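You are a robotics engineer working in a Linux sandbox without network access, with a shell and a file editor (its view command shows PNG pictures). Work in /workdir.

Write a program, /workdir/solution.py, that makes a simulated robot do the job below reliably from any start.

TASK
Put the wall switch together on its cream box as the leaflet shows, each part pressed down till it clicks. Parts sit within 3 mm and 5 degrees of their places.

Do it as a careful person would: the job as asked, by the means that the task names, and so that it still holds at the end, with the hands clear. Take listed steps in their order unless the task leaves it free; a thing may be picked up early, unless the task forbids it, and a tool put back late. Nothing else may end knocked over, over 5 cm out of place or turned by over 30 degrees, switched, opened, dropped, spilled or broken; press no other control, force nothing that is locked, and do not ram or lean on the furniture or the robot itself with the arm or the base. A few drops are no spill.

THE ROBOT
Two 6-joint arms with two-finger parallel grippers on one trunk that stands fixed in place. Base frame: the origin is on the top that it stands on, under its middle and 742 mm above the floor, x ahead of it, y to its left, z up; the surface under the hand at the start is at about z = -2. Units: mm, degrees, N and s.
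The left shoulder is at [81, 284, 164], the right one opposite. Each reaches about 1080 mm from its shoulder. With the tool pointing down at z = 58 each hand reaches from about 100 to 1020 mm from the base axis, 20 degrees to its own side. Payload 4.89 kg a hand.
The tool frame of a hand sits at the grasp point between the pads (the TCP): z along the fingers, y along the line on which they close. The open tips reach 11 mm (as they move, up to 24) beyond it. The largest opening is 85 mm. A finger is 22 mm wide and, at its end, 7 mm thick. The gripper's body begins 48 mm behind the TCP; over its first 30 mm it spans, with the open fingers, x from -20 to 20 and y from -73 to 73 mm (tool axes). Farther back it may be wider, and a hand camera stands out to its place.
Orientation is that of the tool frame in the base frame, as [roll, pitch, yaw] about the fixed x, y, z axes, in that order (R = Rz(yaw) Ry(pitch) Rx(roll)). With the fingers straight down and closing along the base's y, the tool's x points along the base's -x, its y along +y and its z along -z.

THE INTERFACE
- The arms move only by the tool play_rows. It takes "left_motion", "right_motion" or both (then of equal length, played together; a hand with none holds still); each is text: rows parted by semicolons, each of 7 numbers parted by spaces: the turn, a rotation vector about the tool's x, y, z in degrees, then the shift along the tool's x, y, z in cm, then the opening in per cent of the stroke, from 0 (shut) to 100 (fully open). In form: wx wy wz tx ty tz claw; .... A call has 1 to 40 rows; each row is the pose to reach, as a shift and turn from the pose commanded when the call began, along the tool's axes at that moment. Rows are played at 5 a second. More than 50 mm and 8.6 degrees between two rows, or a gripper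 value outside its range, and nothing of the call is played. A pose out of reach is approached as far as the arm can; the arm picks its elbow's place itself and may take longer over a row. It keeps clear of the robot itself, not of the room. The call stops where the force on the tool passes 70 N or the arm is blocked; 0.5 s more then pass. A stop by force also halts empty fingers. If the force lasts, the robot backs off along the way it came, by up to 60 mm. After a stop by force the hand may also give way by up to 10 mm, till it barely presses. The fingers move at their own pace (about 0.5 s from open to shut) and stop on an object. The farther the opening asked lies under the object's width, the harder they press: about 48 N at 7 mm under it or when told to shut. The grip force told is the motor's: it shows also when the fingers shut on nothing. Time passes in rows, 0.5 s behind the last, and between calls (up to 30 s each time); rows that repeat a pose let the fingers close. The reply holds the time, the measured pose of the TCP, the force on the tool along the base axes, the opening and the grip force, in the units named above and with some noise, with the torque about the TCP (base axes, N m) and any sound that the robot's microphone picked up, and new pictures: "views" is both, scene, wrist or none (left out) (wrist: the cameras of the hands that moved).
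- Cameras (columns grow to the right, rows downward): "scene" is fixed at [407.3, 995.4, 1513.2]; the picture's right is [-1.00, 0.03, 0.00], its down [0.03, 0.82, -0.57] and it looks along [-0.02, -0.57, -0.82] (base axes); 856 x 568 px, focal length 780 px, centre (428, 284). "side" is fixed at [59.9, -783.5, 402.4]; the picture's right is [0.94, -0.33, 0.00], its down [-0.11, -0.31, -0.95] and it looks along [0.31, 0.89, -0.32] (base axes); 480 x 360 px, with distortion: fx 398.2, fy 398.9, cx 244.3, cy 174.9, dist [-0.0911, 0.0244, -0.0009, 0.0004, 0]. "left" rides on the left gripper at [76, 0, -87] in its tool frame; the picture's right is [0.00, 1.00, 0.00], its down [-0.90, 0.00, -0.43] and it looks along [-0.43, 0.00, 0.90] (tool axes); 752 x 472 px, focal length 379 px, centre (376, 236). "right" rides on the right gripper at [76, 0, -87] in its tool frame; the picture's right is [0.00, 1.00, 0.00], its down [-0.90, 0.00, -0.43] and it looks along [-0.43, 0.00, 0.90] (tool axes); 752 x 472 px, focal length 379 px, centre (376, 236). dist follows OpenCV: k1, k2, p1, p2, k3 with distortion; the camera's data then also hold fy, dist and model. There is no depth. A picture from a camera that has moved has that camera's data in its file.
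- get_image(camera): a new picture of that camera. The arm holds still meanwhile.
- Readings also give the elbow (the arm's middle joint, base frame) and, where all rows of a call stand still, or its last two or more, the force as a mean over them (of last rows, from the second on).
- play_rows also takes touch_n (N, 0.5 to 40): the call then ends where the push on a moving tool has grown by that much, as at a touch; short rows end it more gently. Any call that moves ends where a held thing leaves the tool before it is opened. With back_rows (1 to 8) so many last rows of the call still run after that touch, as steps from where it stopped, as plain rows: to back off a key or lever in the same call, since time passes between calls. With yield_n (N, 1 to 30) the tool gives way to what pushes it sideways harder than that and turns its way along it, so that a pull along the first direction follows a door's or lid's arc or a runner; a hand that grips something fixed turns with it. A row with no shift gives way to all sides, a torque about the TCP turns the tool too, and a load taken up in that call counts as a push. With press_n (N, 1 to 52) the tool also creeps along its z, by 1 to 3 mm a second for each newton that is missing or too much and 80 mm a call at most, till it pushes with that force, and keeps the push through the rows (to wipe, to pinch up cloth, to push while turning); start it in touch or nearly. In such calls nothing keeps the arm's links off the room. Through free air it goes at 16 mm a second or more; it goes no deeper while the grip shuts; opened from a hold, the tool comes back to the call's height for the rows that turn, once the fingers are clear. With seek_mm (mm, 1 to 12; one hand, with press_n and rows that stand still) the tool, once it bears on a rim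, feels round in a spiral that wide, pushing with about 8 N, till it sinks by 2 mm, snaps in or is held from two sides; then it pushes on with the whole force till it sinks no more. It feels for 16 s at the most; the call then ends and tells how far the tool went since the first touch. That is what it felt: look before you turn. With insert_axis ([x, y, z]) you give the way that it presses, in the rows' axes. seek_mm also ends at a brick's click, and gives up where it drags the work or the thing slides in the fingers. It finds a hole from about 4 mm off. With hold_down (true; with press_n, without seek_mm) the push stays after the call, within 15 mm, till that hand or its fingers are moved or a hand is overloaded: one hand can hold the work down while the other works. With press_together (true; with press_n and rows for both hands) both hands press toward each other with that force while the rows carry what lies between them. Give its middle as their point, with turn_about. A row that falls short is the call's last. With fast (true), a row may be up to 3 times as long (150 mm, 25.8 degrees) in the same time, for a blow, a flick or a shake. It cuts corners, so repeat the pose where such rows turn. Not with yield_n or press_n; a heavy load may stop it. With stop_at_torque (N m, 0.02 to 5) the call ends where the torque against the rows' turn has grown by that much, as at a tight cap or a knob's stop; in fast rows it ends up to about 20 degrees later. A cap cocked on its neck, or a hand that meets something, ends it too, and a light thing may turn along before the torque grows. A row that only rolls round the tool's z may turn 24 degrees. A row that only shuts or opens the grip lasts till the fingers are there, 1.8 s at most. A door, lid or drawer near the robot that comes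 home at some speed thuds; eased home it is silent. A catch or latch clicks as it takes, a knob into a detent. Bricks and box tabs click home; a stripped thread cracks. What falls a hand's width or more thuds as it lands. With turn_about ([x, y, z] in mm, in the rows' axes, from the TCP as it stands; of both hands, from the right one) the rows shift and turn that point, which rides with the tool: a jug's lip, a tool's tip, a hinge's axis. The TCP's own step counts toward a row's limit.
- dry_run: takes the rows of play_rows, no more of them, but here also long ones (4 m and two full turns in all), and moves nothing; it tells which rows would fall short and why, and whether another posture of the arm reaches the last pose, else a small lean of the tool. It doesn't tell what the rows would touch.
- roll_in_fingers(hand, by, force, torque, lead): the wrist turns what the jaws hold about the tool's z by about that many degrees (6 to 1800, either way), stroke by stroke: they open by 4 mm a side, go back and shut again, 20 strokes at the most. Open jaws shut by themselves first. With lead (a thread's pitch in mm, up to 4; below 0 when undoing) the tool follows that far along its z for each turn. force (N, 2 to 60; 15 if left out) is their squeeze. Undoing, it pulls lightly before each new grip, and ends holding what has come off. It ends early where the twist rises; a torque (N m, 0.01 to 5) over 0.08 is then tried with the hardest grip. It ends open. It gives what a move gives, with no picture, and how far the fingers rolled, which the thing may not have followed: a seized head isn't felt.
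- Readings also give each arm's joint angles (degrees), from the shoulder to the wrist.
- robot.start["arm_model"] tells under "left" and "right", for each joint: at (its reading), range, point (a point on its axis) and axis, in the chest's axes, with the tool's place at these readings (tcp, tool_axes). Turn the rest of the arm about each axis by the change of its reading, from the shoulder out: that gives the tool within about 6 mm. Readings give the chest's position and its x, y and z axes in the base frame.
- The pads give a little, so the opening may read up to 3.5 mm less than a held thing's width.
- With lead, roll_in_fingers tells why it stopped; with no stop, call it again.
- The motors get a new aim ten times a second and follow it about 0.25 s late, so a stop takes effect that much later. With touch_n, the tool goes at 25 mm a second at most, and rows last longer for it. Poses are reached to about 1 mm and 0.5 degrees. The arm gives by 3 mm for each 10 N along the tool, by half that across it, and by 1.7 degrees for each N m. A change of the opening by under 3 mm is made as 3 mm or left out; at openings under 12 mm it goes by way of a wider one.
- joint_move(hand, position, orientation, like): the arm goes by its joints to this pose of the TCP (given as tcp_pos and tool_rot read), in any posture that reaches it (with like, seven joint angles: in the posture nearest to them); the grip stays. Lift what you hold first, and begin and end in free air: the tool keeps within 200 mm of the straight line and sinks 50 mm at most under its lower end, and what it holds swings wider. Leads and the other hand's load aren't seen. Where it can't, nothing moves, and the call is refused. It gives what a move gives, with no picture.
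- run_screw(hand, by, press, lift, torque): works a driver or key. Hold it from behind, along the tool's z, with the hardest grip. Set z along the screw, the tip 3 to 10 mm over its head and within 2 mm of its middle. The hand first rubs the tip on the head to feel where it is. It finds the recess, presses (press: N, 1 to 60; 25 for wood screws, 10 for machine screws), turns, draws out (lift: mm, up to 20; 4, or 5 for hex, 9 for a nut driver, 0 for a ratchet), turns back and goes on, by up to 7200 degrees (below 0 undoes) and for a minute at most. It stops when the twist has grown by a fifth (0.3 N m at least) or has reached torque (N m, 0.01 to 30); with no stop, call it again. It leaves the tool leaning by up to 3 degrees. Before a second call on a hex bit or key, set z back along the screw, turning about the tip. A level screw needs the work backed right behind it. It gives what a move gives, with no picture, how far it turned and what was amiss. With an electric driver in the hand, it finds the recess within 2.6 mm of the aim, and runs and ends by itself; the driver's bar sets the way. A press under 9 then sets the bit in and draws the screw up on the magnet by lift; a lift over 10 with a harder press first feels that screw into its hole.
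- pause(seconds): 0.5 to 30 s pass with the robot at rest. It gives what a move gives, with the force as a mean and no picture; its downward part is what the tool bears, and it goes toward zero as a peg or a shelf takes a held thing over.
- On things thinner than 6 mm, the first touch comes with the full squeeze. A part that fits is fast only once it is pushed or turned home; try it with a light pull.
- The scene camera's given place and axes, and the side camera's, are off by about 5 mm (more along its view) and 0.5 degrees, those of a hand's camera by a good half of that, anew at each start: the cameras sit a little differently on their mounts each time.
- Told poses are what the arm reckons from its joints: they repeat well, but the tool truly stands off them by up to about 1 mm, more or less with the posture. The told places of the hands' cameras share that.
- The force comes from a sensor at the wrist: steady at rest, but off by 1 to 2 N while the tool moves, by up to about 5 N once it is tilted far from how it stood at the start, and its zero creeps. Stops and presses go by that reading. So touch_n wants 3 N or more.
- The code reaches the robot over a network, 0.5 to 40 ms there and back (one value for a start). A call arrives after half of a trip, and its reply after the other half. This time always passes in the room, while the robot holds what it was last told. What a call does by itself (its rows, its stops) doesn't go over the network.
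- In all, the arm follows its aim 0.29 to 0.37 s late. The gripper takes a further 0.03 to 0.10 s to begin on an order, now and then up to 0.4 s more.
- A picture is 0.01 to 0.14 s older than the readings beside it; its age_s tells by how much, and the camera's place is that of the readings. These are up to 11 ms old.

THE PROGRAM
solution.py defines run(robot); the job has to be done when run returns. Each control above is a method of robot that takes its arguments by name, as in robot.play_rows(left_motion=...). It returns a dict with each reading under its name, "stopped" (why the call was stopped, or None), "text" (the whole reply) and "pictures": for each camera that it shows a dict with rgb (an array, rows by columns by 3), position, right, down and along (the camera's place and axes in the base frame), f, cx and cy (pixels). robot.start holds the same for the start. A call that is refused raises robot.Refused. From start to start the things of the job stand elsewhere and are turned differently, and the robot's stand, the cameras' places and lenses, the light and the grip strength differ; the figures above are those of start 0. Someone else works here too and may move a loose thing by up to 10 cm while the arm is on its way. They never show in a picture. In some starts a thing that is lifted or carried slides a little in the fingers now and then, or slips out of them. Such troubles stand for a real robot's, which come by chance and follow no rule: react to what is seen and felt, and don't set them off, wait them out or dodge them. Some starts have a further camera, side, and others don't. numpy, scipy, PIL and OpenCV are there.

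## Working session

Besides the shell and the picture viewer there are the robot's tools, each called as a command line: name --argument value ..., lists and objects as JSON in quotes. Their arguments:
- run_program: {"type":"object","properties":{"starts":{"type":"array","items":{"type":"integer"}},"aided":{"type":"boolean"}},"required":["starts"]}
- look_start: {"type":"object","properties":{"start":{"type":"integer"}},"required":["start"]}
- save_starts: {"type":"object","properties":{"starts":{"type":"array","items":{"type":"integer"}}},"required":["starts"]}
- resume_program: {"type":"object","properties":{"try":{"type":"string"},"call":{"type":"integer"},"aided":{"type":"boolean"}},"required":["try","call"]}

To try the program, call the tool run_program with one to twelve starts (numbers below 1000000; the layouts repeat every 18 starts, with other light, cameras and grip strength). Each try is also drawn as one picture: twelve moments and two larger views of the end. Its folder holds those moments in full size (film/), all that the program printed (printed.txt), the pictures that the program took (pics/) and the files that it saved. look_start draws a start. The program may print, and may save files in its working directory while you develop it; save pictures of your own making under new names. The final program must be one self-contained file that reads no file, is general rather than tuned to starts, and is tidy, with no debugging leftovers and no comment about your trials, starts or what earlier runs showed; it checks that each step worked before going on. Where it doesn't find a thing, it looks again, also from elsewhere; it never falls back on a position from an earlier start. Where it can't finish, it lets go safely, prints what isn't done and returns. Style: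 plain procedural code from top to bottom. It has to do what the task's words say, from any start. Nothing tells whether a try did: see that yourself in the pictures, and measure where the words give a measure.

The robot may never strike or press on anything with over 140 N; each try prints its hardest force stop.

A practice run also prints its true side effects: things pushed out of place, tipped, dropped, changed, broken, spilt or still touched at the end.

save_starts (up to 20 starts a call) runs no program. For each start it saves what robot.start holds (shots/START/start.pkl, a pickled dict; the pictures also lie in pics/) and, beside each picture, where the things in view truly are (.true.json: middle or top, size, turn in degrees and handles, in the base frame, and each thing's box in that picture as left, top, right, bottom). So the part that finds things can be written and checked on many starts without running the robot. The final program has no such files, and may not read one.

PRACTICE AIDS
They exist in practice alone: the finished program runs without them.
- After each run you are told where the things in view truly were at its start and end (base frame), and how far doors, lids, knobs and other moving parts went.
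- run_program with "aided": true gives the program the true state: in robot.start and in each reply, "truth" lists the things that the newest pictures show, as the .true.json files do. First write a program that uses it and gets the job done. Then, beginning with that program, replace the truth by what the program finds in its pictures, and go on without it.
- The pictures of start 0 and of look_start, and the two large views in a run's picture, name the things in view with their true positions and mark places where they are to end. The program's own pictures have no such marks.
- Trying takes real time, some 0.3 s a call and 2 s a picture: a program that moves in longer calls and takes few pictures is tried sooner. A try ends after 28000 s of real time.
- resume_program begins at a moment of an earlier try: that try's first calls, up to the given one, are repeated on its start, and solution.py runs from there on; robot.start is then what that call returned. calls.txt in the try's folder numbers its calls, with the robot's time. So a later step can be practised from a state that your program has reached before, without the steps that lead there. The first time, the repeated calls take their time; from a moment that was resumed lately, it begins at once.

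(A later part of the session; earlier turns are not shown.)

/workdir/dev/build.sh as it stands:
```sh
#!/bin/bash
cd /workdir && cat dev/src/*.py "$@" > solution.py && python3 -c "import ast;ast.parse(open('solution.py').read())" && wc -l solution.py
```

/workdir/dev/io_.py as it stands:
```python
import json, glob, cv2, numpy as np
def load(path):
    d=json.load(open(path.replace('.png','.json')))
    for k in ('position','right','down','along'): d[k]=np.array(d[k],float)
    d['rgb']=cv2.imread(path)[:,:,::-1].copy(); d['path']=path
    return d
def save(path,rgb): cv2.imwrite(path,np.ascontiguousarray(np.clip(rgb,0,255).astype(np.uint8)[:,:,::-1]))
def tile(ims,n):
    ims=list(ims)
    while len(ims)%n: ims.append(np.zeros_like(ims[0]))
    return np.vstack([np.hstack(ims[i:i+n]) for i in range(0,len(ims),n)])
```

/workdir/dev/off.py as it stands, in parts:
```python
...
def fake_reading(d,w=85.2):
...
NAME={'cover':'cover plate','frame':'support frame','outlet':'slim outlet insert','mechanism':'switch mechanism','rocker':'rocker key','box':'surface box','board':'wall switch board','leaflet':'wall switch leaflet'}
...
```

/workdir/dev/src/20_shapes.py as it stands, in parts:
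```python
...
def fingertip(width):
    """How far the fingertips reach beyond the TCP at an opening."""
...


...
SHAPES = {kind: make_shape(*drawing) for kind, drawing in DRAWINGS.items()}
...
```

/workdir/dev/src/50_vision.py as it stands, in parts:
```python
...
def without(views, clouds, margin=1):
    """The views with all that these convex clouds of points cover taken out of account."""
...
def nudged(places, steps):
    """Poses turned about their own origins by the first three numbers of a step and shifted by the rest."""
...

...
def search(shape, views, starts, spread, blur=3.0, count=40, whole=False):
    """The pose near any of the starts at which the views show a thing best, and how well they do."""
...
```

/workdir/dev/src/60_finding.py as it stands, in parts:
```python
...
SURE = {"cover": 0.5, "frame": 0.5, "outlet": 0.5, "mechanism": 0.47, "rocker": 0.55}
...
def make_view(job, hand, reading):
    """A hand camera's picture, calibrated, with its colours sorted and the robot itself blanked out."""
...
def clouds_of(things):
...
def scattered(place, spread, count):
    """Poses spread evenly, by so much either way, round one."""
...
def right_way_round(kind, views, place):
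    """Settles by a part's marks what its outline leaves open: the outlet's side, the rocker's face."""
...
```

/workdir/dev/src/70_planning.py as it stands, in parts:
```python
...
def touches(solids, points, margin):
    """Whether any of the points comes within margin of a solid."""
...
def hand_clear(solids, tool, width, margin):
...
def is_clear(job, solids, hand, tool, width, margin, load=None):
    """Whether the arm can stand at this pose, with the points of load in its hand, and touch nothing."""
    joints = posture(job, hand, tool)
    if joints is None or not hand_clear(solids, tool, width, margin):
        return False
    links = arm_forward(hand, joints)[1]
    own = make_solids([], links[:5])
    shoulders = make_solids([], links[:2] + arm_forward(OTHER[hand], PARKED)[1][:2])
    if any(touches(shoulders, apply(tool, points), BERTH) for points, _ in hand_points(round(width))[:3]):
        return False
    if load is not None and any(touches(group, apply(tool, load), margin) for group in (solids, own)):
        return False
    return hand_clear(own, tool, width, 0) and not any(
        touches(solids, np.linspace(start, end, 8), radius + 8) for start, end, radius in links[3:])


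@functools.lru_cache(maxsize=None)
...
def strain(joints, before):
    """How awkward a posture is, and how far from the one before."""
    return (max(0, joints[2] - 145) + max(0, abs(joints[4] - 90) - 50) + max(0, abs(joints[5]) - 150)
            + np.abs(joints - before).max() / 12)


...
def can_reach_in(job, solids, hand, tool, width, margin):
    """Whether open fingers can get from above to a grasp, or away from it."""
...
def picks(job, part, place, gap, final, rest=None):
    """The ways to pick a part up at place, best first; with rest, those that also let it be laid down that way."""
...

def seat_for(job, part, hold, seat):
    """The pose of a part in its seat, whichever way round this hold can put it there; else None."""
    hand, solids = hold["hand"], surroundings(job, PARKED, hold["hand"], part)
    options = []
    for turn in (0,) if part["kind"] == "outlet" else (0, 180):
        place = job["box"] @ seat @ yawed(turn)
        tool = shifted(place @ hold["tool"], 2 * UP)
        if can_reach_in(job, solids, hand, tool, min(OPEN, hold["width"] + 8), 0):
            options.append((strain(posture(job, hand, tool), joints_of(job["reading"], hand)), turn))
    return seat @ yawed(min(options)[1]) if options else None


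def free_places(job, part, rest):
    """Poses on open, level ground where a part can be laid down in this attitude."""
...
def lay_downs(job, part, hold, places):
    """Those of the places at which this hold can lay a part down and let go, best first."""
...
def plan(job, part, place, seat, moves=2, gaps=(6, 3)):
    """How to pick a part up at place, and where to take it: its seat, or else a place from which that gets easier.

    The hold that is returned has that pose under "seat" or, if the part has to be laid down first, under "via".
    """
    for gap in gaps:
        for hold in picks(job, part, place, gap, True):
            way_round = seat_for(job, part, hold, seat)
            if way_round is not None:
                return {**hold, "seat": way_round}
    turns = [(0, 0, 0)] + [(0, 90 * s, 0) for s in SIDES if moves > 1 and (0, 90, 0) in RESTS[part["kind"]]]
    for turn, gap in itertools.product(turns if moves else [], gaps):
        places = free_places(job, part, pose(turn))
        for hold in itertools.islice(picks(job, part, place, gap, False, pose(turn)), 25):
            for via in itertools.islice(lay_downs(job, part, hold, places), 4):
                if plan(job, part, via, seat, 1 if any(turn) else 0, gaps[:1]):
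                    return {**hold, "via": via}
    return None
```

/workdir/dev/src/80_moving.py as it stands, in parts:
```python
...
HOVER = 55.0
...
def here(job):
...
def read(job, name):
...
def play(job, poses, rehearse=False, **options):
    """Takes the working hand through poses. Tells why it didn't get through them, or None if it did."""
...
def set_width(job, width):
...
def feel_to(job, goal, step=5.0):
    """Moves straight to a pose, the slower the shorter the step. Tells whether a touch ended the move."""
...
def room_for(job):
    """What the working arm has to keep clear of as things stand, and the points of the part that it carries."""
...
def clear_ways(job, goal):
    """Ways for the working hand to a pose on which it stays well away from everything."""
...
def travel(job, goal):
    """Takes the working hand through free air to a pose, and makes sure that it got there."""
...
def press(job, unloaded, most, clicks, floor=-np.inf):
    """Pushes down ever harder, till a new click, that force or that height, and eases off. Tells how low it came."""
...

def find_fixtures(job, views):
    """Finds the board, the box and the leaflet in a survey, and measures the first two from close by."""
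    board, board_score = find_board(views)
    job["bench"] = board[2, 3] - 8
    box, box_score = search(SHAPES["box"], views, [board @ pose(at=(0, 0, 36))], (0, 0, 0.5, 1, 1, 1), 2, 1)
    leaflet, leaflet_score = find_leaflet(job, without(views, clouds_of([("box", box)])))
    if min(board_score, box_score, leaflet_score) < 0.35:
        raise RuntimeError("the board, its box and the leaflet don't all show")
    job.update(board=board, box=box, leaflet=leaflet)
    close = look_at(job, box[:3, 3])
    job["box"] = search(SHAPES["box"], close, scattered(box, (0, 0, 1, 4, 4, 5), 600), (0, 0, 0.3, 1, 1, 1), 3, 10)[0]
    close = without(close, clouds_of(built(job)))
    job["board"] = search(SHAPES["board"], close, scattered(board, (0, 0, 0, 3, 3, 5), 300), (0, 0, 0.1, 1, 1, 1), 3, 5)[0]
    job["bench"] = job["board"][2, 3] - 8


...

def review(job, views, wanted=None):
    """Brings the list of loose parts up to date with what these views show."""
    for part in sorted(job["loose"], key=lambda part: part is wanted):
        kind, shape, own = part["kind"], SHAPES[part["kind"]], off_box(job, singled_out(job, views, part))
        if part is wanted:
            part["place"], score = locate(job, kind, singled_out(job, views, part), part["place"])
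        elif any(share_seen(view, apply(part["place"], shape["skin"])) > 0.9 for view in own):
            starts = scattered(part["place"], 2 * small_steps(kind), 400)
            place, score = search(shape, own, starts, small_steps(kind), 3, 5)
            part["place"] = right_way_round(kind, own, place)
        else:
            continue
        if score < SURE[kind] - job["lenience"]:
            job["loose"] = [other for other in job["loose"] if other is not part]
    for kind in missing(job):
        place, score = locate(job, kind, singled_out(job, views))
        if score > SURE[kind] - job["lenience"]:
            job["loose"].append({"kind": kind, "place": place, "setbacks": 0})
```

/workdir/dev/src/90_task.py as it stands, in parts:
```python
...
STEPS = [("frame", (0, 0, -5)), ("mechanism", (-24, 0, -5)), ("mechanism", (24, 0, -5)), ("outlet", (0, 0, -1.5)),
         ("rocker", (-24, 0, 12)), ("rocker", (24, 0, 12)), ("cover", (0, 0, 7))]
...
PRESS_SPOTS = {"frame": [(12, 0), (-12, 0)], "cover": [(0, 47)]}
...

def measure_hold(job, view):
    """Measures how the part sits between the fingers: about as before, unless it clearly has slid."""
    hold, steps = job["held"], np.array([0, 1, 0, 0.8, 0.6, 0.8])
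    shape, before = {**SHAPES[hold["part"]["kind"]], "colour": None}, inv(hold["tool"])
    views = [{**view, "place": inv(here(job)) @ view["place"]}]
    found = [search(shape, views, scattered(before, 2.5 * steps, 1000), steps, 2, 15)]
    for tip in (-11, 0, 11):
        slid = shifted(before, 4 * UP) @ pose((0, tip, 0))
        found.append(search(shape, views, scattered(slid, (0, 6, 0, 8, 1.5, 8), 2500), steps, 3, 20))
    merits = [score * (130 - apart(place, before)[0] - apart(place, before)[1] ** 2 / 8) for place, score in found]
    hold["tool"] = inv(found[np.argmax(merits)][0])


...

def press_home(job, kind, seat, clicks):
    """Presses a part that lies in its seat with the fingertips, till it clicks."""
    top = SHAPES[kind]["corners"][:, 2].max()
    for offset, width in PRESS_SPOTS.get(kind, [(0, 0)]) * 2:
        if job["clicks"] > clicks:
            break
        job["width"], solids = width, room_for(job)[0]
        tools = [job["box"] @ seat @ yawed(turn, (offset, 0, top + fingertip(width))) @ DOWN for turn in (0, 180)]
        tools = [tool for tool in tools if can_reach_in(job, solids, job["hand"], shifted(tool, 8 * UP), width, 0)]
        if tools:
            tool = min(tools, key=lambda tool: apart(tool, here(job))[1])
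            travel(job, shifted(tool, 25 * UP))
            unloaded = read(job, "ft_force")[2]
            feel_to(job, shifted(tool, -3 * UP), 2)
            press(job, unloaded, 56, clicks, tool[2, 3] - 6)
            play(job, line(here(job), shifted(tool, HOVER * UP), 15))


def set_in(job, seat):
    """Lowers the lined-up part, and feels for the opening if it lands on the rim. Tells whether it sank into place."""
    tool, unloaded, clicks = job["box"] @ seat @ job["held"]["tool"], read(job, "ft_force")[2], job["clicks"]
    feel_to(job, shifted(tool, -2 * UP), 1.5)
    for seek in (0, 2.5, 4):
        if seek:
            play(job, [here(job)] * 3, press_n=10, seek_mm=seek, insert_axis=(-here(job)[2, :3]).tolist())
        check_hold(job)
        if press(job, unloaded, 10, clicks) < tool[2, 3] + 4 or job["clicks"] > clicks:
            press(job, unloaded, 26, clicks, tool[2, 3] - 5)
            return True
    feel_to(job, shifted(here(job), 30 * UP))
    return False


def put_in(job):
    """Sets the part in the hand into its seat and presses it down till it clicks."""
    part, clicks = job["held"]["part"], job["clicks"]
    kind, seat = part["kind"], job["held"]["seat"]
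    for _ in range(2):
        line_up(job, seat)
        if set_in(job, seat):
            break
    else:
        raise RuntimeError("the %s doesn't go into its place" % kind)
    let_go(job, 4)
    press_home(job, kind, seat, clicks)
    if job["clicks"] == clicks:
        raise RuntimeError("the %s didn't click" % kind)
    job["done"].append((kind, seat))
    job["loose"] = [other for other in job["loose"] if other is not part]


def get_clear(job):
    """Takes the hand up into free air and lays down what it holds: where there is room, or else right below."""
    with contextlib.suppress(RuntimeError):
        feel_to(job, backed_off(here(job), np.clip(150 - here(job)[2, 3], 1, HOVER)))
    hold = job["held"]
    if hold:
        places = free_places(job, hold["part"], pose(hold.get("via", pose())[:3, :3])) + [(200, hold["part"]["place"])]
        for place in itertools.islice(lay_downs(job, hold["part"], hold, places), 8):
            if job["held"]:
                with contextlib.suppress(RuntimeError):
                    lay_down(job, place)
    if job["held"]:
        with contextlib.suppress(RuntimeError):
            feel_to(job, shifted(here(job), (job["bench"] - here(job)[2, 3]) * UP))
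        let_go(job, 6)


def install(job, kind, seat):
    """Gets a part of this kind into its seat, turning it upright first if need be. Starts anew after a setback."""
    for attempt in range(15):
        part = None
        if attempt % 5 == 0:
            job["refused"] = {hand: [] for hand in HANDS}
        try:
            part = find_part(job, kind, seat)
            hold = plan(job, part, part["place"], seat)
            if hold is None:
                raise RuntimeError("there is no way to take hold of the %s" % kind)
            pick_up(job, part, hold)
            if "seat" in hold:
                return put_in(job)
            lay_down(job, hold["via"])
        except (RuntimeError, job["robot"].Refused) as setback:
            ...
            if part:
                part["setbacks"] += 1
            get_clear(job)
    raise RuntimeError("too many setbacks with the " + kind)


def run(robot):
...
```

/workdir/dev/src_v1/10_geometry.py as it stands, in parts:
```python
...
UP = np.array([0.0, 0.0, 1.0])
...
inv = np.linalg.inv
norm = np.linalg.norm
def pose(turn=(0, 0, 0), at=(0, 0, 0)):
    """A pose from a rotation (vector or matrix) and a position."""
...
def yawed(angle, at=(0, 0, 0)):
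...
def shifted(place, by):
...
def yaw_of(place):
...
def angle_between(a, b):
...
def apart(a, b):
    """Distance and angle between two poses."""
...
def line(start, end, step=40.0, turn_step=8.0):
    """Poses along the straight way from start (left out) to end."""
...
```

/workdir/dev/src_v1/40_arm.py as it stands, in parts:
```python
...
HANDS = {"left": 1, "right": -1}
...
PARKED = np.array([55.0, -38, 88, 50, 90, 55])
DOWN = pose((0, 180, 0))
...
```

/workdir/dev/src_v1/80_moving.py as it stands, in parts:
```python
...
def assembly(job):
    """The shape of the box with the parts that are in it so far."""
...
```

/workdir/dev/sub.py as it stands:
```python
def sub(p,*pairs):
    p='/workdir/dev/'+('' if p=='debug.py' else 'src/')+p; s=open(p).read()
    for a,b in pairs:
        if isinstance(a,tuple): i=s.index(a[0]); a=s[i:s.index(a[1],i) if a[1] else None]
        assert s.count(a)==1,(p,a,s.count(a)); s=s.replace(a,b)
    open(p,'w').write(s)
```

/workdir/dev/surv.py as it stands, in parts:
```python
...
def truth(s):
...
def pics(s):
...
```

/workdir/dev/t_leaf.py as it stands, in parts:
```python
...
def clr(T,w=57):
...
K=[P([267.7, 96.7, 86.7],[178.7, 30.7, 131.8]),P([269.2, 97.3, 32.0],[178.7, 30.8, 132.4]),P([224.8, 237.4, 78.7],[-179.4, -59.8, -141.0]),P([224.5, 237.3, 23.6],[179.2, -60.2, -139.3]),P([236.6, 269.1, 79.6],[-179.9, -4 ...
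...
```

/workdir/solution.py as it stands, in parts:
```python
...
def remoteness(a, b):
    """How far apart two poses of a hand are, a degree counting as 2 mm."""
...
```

View /workdir/runs/018_start29/film/05_368s.png

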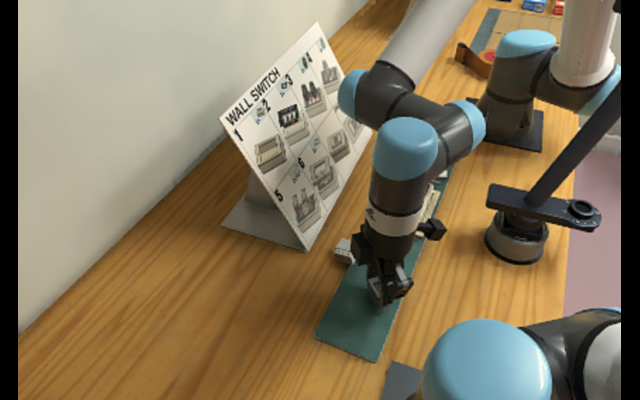

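```bash
cd /workdir && cat >> dev/t_leaf.py <<'E'
np.set_printoptions(precision=0)
part=min(job['loose'],key=lambda p:norm(p['place'][:3,3]-K[1][:3,3])); job['held']={'part':part,'tool':inv(part['place'])@K[1],'width':45}; job['width']=36
way=next(clear_ways(job,K[2])); print(len(way)); last=K[0]
for T in way:
    c=np.min([clr(X)[0] for X in line(last,T,4,1)],0); print(T[:3,3],clr(T)[0][3:],c[3:],clr(T)[1]); last=T
E
python3 dev/t_leaf.py | tail -n +9
```

```text
21
[268.  97. 122.] [417. 210. 200. 269. 177. 100.] [407. 194. 184. 254. 161.  84.] [ 66.  23.  98. 109. 118. 117.]
[268. 109. 118.] [407. 201. 191. 259. 170.  97.] [407. 201. 191. 259. 170.  97.] [ 66.  26.  94. 105. 116. 112.]
[268. 120. 115.] [396. 192. 182. 251. 164.  96.] [396. 192. 182. 251. 164.  96.] [ 65.  28.  90. 101. 114. 107.]
[268. 131. 112.] [385. 183. 173. 243. 159.  95.] [385. 183. 173. 243. 159.  95.] [ 65.  30.  86.  97. 112. 101.]
[267. 141. 110.] [374. 173. 163. 235. 154.  96.] [374. 173. 163. 235. 154.  95.] [ 65.  33.  82.  93. 110.  96.]
[266. 150. 108.] [362. 164. 154. 229. 150.  96.] [362. 164. 154. 229. 150.  96.] [ 64.  35.  78.  89. 107.  91.]
[265. 161. 105.] [347. 151. 142. 222. 147.  99.] [347. 151. 142. 222. 147.  97.] [ 64.  38.  73.  84. 105.  85.]
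[263. 171. 104.] [331. 139. 130. 216. 144. 105.] [331. 139. 130. 216. 144. 100.] [ 63.  41.  68.  80. 102.  78.]
[261. 181. 103.] [315. 127. 118. 211. 143. 112.] [315. 127. 118. 211. 143. 106.] [63. 44. 63. 75. 99. 71.]
[258. 189. 102.] [300. 117. 108. 207. 142. 118.] [300. 117. 108. 207. 142. 113.] [62. 46. 58. 70. 97. 65.]
[255. 197. 102.] [283. 108.  98. 203. 142. 117.] [283. 108.  98. 203. 142. 117.] [62. 49. 53. 65. 94. 58.]
[251. 204. 102.] [267. 100.  90. 199. 142. 118.] [267. 100.  90. 199. 142. 117.] [62. 52. 49. 60. 91. 52.]
[248. 211. 103.] [251.  93.  84. 195. 143. 120.] [251.  93.  84. 195. 142. 118.] [61. 55. 44. 55. 88. 45.]
[244. 217. 104.] [235.  87.  78. 191. 143. 124.] [235.  87.  78. 191. 143. 121.] [61. 58. 39. 51. 86. 39.]
[240. 222. 106.] [219.  80.  73. 187. 144. 120.] [219.  80.  73. 187. 143. 120.] [60. 61. 34. 46. 83. 32.]
[236. 227. 108.] [203.  72.  69. 183. 144. 117.] [203.  72.  69. 183. 144. 117.] [60. 64. 29. 41. 80. 26.]
[231. 232. 110.] [187.  63.  65. 179. 144. 115.] [187.  63.  65. 179. 144. 115.] [59. 67. 24. 36. 78. 19.]
[227. 236. 113.] [172.  54.  61. 174. 144. 114.] [172.  54.  61. 174. 144. 114.] [59. 69. 19. 31. 75. 13.]
[225. 237. 114.] [165.  50.  59. 172. 144. 114.] [165.  50.  59. 172. 144. 114.] [59. 71. 17. 29. 74. 10.]
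[225. 237.  79.] [165.  34.  43. 162. 132.  99.] [165.  34.  43. 162. 132.  99.] [59. 71. 22. 34. 74. 10.]
[225. 237.  79.] [165.  34.  43. 162. 132.  99.] [165.  34.  43. 162. 132.  99.] [59. 71. 22. 34. 74. 10.]
```

```bash
cd /workdir && cat dev/t_moved.py; cat dev/t_plan.py; cat dev/t_find.py
```

```text
exec(open('/workdir/dev/off.py').read())
np.set_printoptions(precision=0)
S=pickle.load(open('dev/scenes.pkl','rb')); R=np.random.default_rng(int(sys.argv[1])); n=bad=0; tt=[]
for s in range(18):
    sc=S[s]
    job=dict(reading={h+'_joint angles':np.insert(PARKED,2,0) for h in HANDS},hand='right',refused={h:[] for h in HANDS},box=sc['box'],board=sc['board'],leaflet=sc['leaflet'],bench=sc['board'][2,3]-8,done=[],loose=[dict(kind=k,place=p,setbacks=0) for k,p in sc['parts']])
    for kind,at in STEPS:
        seat=pose(at=at); part=next(p for p in job['loose'] if p['kind']==kind); p0=part['place']
        for rep in range(2):
            for k in range(50):
                a=R.uniform(0,7); up=np.argmax(abs(p0[2,:3])); ax=p0[:3,up]*np.sign(p0[2,up]); v=np.cross(ax,UP)
                p=nudged(p0,np.array([[*(v/(norm(v)+1e-9)*angle_between(ax,UP)),*(R.uniform(40,100)*np.array([np.cos(a),np.sin(a)])),0]]))[0]
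                p=nudged(p,np.array([[0,0,R.uniform(-25,25),0,0,0]]))[0]
                C=apply(p,SHAPES[kind]['corners']); on=(abs(apply(inv(job['board']),C)[:,:2])<(345,55)).all(1)
                p[2,3]+=job['bench']+8*on.any()-C[:,2].min()+.01
                so=surroundings(job,PARKED,'left',part)
                if not touches(so,apply(shifted(p,3*UP),SHAPES[kind]['skin']),2.5): break
            else: continue
            part['place']=p; t=time.process_time(); h=plan(job,part,p,seat); n+=1; tt.append(time.process_time()-t)
            if h is None: bad+=1; print(s,kind,p[:3,3],'yaw',round(yaw_of(p)),'up',up,'leaflet',apply(inv(job['leaflet']@pose((-60,0,0))),p[:3,3]),'box',apply(inv(job['box']),p[:3,3]),'%.0fs'%tt[-1],flush=True)
        part['place']=p0; job['loose']=[p for p in job['loose'] if p is not part]; job['done'].append((kind,seat))
print(n,bad,np.percentile(tt,(50,90,99)))
exec(open('/workdir/dev/off.py').read())
S=pickle.load(open('dev/scenes.pkl','rb'))
ST=[("frame",(0,0,-5)),("mechanism",(24,0,-5)),("mechanism",(-24,0,-5)),("outlet",(0,0,-1.5)),("rocker",(24,0,12)),("rocker",(-24,0,12)),("cover",(0,0,7))]
for s in map(int,sys.argv[1:]):
    sc=S[s]
    job=dict(reading={h+'_joint angles':np.insert(PARKED,2,0) for h in HANDS},hand='right',refused={h:[] for h in HANDS},box=sc['box'],board=sc['board'],leaflet=sc['leaflet'],bench=sc['board'][2,3]-8,done=[],loose=[dict(kind=k,place=p) for k,p in sc['parts']])
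    msg=f'{s}:'
    for kind,at in ST:
        seat=pose(at=at); t0=time.process_time()
        for part in [p for p in job['loose'] if p['kind']==kind]:
            for it in range(4):
                h=plan(job,part,part['place'],seat)
                if h is None: msg+=f' {kind[:3]} NONE!!'; break
                T=part['place']@h['tool']
                msg+=f" {kind[:3]} {h['hand'][0]} w{h['width']:.0f}+{h['opening']-h['width']:.0f} l{lean_of(T):.0f} f{h['flaw']:.0f}"
                job['hand']=h['hand']
                if 'via' not in h: break
                msg+=f">l{lean_of(h['via']@h['tool']):.0f} d{apart(h['via'],part['place'])[0]:.0f}"; part['place']=h['via']
            if h is not None: break
        job['loose']=[p for p in job['loose'] if p is not part]; job['done'].append((kind,seat))
        msg+=f' ({time.process_time()-t0:.1f}s) |'
    print(msg,flush=True)
exec(open('/workdir/dev/off.py').read())
R=pickle.load(open('dev/survcal.pkl','rb')); ims=[]; OUT={}; ext=[]
for s in map(int,sys.argv[1:]):
    t0=time.time(); job={'mount':{h:R[s,h][0] for h in HANDS},'colours':{h:R[s,h][1] for h in HANDS}}
    V=V0=[make_view(job,d['hand'],fake_reading(d)) for d in surv.pics(s)]; T=surv.truth(s); msg=f'{s}: '
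    def rep(kind,p,sc,off=(0,0,0)):
        global msg
        c=apply(p,off); o=min([o for o in T if o['name']==NAME[kind]],key=lambda o:norm(c-o['centre']))
        e=norm(c-o['centre']); tl=angle_between(p[:3,2],UP)-o['tilt']-(60 if kind=='leaflet' else 0)
        msg+=f"{kind[:3]} {sc:.2f} {e:.1f}/{tl:.0f}{'!!' if e>3 or abs(tl)>6 else ''} | "
    B,sc=find_board(V); rep('board',B,sc,(0,0,1)); job['bench']=B[2,3]-8
    X,sc=search(SHAPES['box'],V,[B@pose(at=(0,0,36))],(0,0,.5,1,1,1),2,1); rep('box',X,sc,(0,0,-18)); V=without(V,clouds_of([('box',X)]))
    L,sc=find_leaflet(job,V); rep('leaflet',L,sc,(0,158.2,-20)); V=without(V,fixed_clouds(B,L))
    parts=[]
    for kind in ('cover','frame','outlet','mechanism','mechanism','rocker','rocker'):
        p,sc=hunt(job,kind,V); rep(kind,p,sc); ims.append(overlay(bestview(V0,p),SHAPES[kind],p,220,text=f'{s} {kind} {sc:.2f}')); V=without(V,clouds_of([(kind,p)])); parts.append((kind,p))
    for kind in (RESTS if len(sys.argv)<8 else ()):
        p,sc=hunt(job,kind,V); msg+=' %.2f'%sc; ext.append(overlay(bestview(V,p),SHAPES[kind],p,260,text=f'{s} {kind[:3]} {sc:.2f} {p[:3,3].astype(int)}'))
    print(msg,round(time.time()-t0),flush=True); OUT[s]=dict(board=B,box=X,leaflet=L,parts=parts)
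save('dev/m1.png',tile(ims[:63],7))
if len(OUT)==18: pickle.dump(OUT,open('dev/scenes.pkl','wb'))
if ext: save('dev/m2.png',tile(ext,5))
```

```bash
cd /workdir && python3 - <<'E'
exec(open('dev/sub.py').read())
sub('70_planning.py',
('''    return hand_clear(own, tool, width, 0) and not any(
        touches(solids, np.linspace(start, end, 8), radius + 8) for start, end, radius in links[3:])
''','''    return hand_clear(own, tool, width, 0) and not any(
        touches(solids, np.linspace(start, end, 12), radius + room)
        for (start, end, radius), room in zip(links[3:], (15, 30, 25, 20, 8)))
'''),
('''    return (max(0, joints[2] - 145) + max(0''','''    return (max(0, abs(joints[2] - 90) - 55) + max(0'''))
sub('90_task.py',
('''        measure_hold(job, view)
        views += without([view], clouds_of([(kind, here(job) @ inv(hold["tool"]))]), 2)
        starts = np.concatenate([[job["box"]], scattered(job["box"], (0, 0, 1.5, 3, 3, 2), 500)])
        job["box"] = search(shape, views, starts, (0, 0, 0.3, 1, 1, 1), 3, 10)[0]
''','''        measure_hold(job, view)
        place = here(job) @ inv(hold["tool"])
        if kind == "outlet" and apart(right_way_round(kind, [view], place), place)[1] > 90:
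            raise RuntimeError("the outlet is the wrong way round")
        views += without([view], clouds_of([(kind, place)]), 2)
        measure_box(job, views)
'''),
(('def press_home(','def set_in('),'''def press_home(job, part, seat, clicks):
    """Presses a part that lies in its seat with the fingertips. Tells whether it has clicked, and if so ticks it off."""
    kind, top = part["kind"], SHAPES[part["kind"]]["corners"][:, 2].max()
    for offset, width in PRESS_SPOTS.get(kind, [(0, 0)]) * 2:
        if job["clicks"] > clicks:
            break
        job["width"], solids = width, room_for(job)[0]
        tools = [job["box"] @ seat @ yawed(turn, (offset, 0, top + fingertip(width))) @ DOWN for turn in (0, 180)]
        tools = [tool for tool in tools if can_reach_in(job, solids, job["hand"], shifted(tool, 8 * UP), width, 0)]
        if tools:
            tool = min(tools, key=lambda tool: apart(tool, here(job))[1])
            travel(job, shifted(tool, 25 * UP))
            unloaded = read(job, "ft_force")[2]
            feel_to(job, shifted(tool, -3 * UP), 2)
            press(job, unloaded, 56, clicks, tool[2, 3] - 6)
            if width:
                set_width(job, width + 14)  # else the fingers cling to the modules between them
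            play(job, line(here(job), shifted(tool, HOVER * UP), 15))
    if job["clicks"] > clicks:
        job["done"].append((kind, seat))
        forget(job, part)
    return job["clicks"] > clicks


'''),
(('    press_home(job, kind, seat, clicks)\n','def get_clear('),'''    if not press_home(job, part, seat, clicks):
        raise RuntimeError("the %s didn't click" % kind)


def lies_in(job, part, seat):
    """Whether a loose part has come to rest in its seat."""
    return any(max(apart(part["place"], job["box"] @ seat @ yawed(turn))) < 5 for turn in ways_round(part["kind"]))


'''),
('''    for attempt in range(15):
        part = None
''','''    clicks = job["clicks"]
    for attempt in range(15):
        part = None
'''),
('''            hold = plan(job, part, part["place"], seat)
            if hold is None:''','''            if lies_in(job, part, seat) and press_home(job, part, seat, clicks):
                return
            hold = plan(job, part, part["place"], seat)
            if hold is None:'''),
('''                return put_in(job)
''','''                put_in(job)
                return
'''),
('''                part["setbacks"] += 1
            get_clear(job)
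''','''                part["setbacks"] += 1
            get_clear(job)
            if part and part["setbacks"] == 4:
                forget(job, part)
'''))
sub('70_planning.py',('''def seat_for(''','''def ways_round(kind):
    """The turns at which a part is right in its seat."""
    return (0,) if kind == "outlet" else (0, 180)


def seat_for('''),('''for turn in (0,) if part["kind"] == "outlet" else (0, 180):''','''for turn in ways_round(part["kind"]):'''))
sub('80_moving.py',('''def find_fixtures(''','''def measure_box(job, views):
    """Measures where the box stands: about as before, or farther off if it doesn't show there."""
    shape = assembly(job)
    for spread, count in (((0, 0, 1.5, 3, 3, 2), 500), ((0, 0, 12, 20, 20, 5), 12000)):
        starts = np.concatenate([[job["box"]], scattered(job["box"], spread, count)])
        place, score = search(shape, views, starts, (0, 0, 0.3, 1, 1, 1), 3, 10)
        if score > 0.33:
            job["box"] = place
            break


def find_fixtures('''),
('''def review(''','''def forget(job, part):
    job["loose"] = [other for other in job["loose"] if other is not part]


def review('''),('''            job["loose"] = [other for other in job["loose"] if other is not part]
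    for kind in missing''','''            forget(job, part)
    for kind in missing'''))
E
cat > dev/t_find.py <<'E'
exec(open('/workdir/dev/off.py').read())
R=pickle.load(open('dev/survcal.pkl','rb')); SC=pickle.load(open('dev/scenes.pkl','rb'))
_l=locate; LOG=[]
def locate(job,kind,*a):
    r=_l(job,kind,*a); LOG.append((kind,*r)); return r
for s in map(int,sys.argv[1:]):
    t0=time.time(); sc=SC[s]; job={'mount':{h:R[s,h][0] for h in HANDS},'colours':{h:R[s,h][1] for h in HANDS},'box':sc['box'],'board':sc['board'],'leaflet':sc['leaflet'],'bench':sc['board'][2,3]-8,'done':[],'loose':[],'lenience':0}
    V=[make_view(job,d['hand'],fake_reading(d)) for d in surv.pics(s)]; T=surv.truth(s); msg=f'{s}: '; LOG.clear()
    review(job,V)
    for kind,p,sc in LOG:
        o=min([o for o in T if o['name']==NAME[kind]],key=lambda o:norm(p[:3,3]-o['centre'])); e=norm(p[:3,3]-o['centre']); tl=angle_between(p[:3,2],UP)-o['tilt']
        msg+=f"{kind[0]}{100*sc:.0f}"+(f"({e:.0f}/{tl:.0f}!!) " if e>3.5 or abs(tl)>8 else ' ')
    print(msg,round(time.time()-t0),flush=True)
E
export OMP_NUM_THREADS=1 OPENBLAS_NUM_THREADS=1; (python3 dev/t_find.py $(seq 0 17) > /tmp/a.txt 2>&1 &  (python3 dev/t_plan.py $(seq 0 17) | grep -c NONE; python3 dev/t_moved.py 1; python3 dev/t_moved.py 2) > /tmp/b.txt 2>&1; wait); cat /tmp/a.txt /tmp/b.txt
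```

```text
Still running in the background as job /tmp/bash_jobs.1000/9940f9f3f2d3 (pid 5723).
```

```bash
cd /workdir && cat /tmp/bash_jobs.1000/9940f9f3f2d3/std*
```

```text
0: c77 f72 o67 m65 m62 r74 r62  18
1: c82 f72 o70 m67 m62 r79 r82  29
2: c75 f67 o70 m70 m69 r83 r83  20
3: c74 f69 o73 m68 m57 r78 r78  18
4: c76 f75 o72 m73 m71 r83 r82  19
5: c80 f77 o75 m75 m73 r82 r81  18
6: c85 f78 o73 m74 m73 r75 r76  29
7: c83 f69 o68 m66 m61(4/2!!) r72(3/21!!) r74  17
8: c80 f65 o73 m70 m69 r81 r72  26
9: c80 f70 o64 m59 m59 r82 r81  27
10: c77 f68 o73 m70 m70 r80 r70  20
11: c79 f73 o65 m71 m64 r75 r74  19
12: c79 f71 o71 m73 m72 r67 r64  17
13: c80 f75 o67 m68 m63 r80 r71  19
14: c82 f73 o71 m75 m64 r83 r70  29
15: c80 f71 o75 m69 m62 r82 r70  30
16: c82 f68 o73 m75 m69 r81 r79  16
17: c77 f69 o73 m63 m60 r78 r78  18
0
16 outlet [275.  92.   7.] yaw -154 up 0 leaflet [-88. -36.   6.] box [-163.  140.  -33.] 221s
248 1 [0. 1. 6.]
3 frame [160. 396.   9.] yaw -88 up 2 leaflet [-393. -236.    2.] box [-316. -104.  -36.] 0s
16 outlet [231.  83.   7.] yaw -165 up 0 leaflet [-78. -80.   6.] box [-164.   95.  -33.] 183s
249 2 [0. 1. 5.]
```

```bash
cd /workdir
cat > dev/t_dbg.py <<'E'
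exec(open('/workdir/dev/off.py').read())
np.set_printoptions(precision=0)
sc=pickle.load(open('dev/scenes.pkl','rb'))[16]
job=dict(reading={h+'_joint angles':np.insert(PARKED,2,0) for h in HANDS},hand='right',refused={h:[] for h in HANDS},box=sc['box'],board=sc['board'],leaflet=sc['leaflet'],bench=sc['board'][2,3]-8,done=[(k,pose(at=a)) for k,a in STEPS[:3]],loose=[dict(kind=k,place=p,setbacks=0) for k,p in sc['parts'] if k not in ('frame','mechanism')])
for p in job['loose']: print(p['kind'],p['place'][:3,3])
print(job['box'][:3,3],yaw_of(job['box']),job['leaflet'][:3,3],yaw_of(job['leaflet']))
part=next(p for p in job['loose'] if p['kind']=='outlet'); p0=part['place']; print(p0[:3,:3]*100)
seat=pose(at=STEPS[3][1])
for yaw in (-20,0,20):
    p=nudged(p0,np.array([[0,0,yaw,0,0,0]]))[0]; p[:3,3]=(231,83,7); part['place']=p
    places=free_places(job,part,pose())
    H=list(itertools.islice(picks(job,part,p,6,False,pose()),25)); print(yaw,len(H),[h['hand'][0] for h in H][:3])
    for h in H[:2]:
        L=list(itertools.islice(lay_downs(job,part,h,places),4)); print('  ',[(l[:3,3],round(yaw_of(l)),bool(plan(job,part,l,seat,0,(6,)))) for l in L])
E
python3 dev/t_dbg.py
```

```text
cover [ 317. -416.    9.]
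outlet [209.  43.  14.]
rocker [94. 52. 12.]
rocker [ 219. -454.    7.]
[177. -99.  40.] -76.46247403016238 [310.   4.   2.] -90.41682081797057
[[-23.  20.  95.]
 [ -5.  98. -21.]
 [-97.  -9. -22.]]
-20 0 []
0 0 []
20 0 []
```

```bash
cd /workdir && python3 - <<'E'
s=open('dev/t_dbg.py').read()
s=s[:s.index('for yaw in')]+'''
p=yawed(-12,(231,83,7.1))@pose((0,90,0)); part['place']=p
for turn in ((0,0,0),(0,90,0),(0,-90,0)):
    places=free_places(job,part,pose(turn))
    H=list(itertools.islice(picks(job,part,p,6,False,pose(turn)),25)); print(turn,len(H),[h['hand'][0] for h in H][:3])
    for h in H[:2]:
        L=list(itertools.islice(lay_downs(job,part,h,places),4)); print('  ',[(l[:3,3],round(np.degrees(np.arctan2(l[1,2],l[0,2]))),bool(plan(job,part,l,seat,1 if any(turn) else 0,(6,)))) for l in L])
'''
open('dev/t_dbg.py','w').write(s)
E
python3 dev/t_dbg.py | tail -n +9
```

```text
(0, 0, 0) 19 ['l', 'l', 'l']
   []
   []
(0, 90, 0) 25 ['r', 'r', 'r']
   [(array([225.,  90.,   7.]), -20, False), (array([225.,  90.,   7.]), 0, False), (array([225.,  90.,   7.]), -40, False), (array([225.,  90.,   7.]), 20, False)]
   [(array([225.,  90.,   7.]), -20, False), (array([225.,  90.,   7.]), 0, False), (array([225.,  90.,   7.]), -40, False), (array([225.,  90.,   7.]), 20, False)]
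(0, -90, 0) 0 []
```

```bash
cd /workdir && python3 - <<'E'
exec(open('dev/sub.py').read())
sub('70_planning.py',('''                    return {**hold, "via": via}
''','''                    return {**hold, "via": via}
                places = [(cost, other) for cost, other in places if remoteness(other, via) > 60]
'''))
E
cat >> dev/t_dbg.py <<'E'
t=time.time(); h=plan(job,part,p,seat); print(h and h['via'],time.time()-t)
E
python3 dev/t_dbg.py | tail -n 4; dev/build.sh dev/debug.py; python3 -m pyflakes solution.py 2>/dev/null | head
```

```text
[[  0.  -1.   1. 225.]
 [  0.   1.   1.  90.]
 [ -1.   0.   0.   7.]
 [  0.   0.   0.   1.]] 9.907033443450928
1563 solution.py
```

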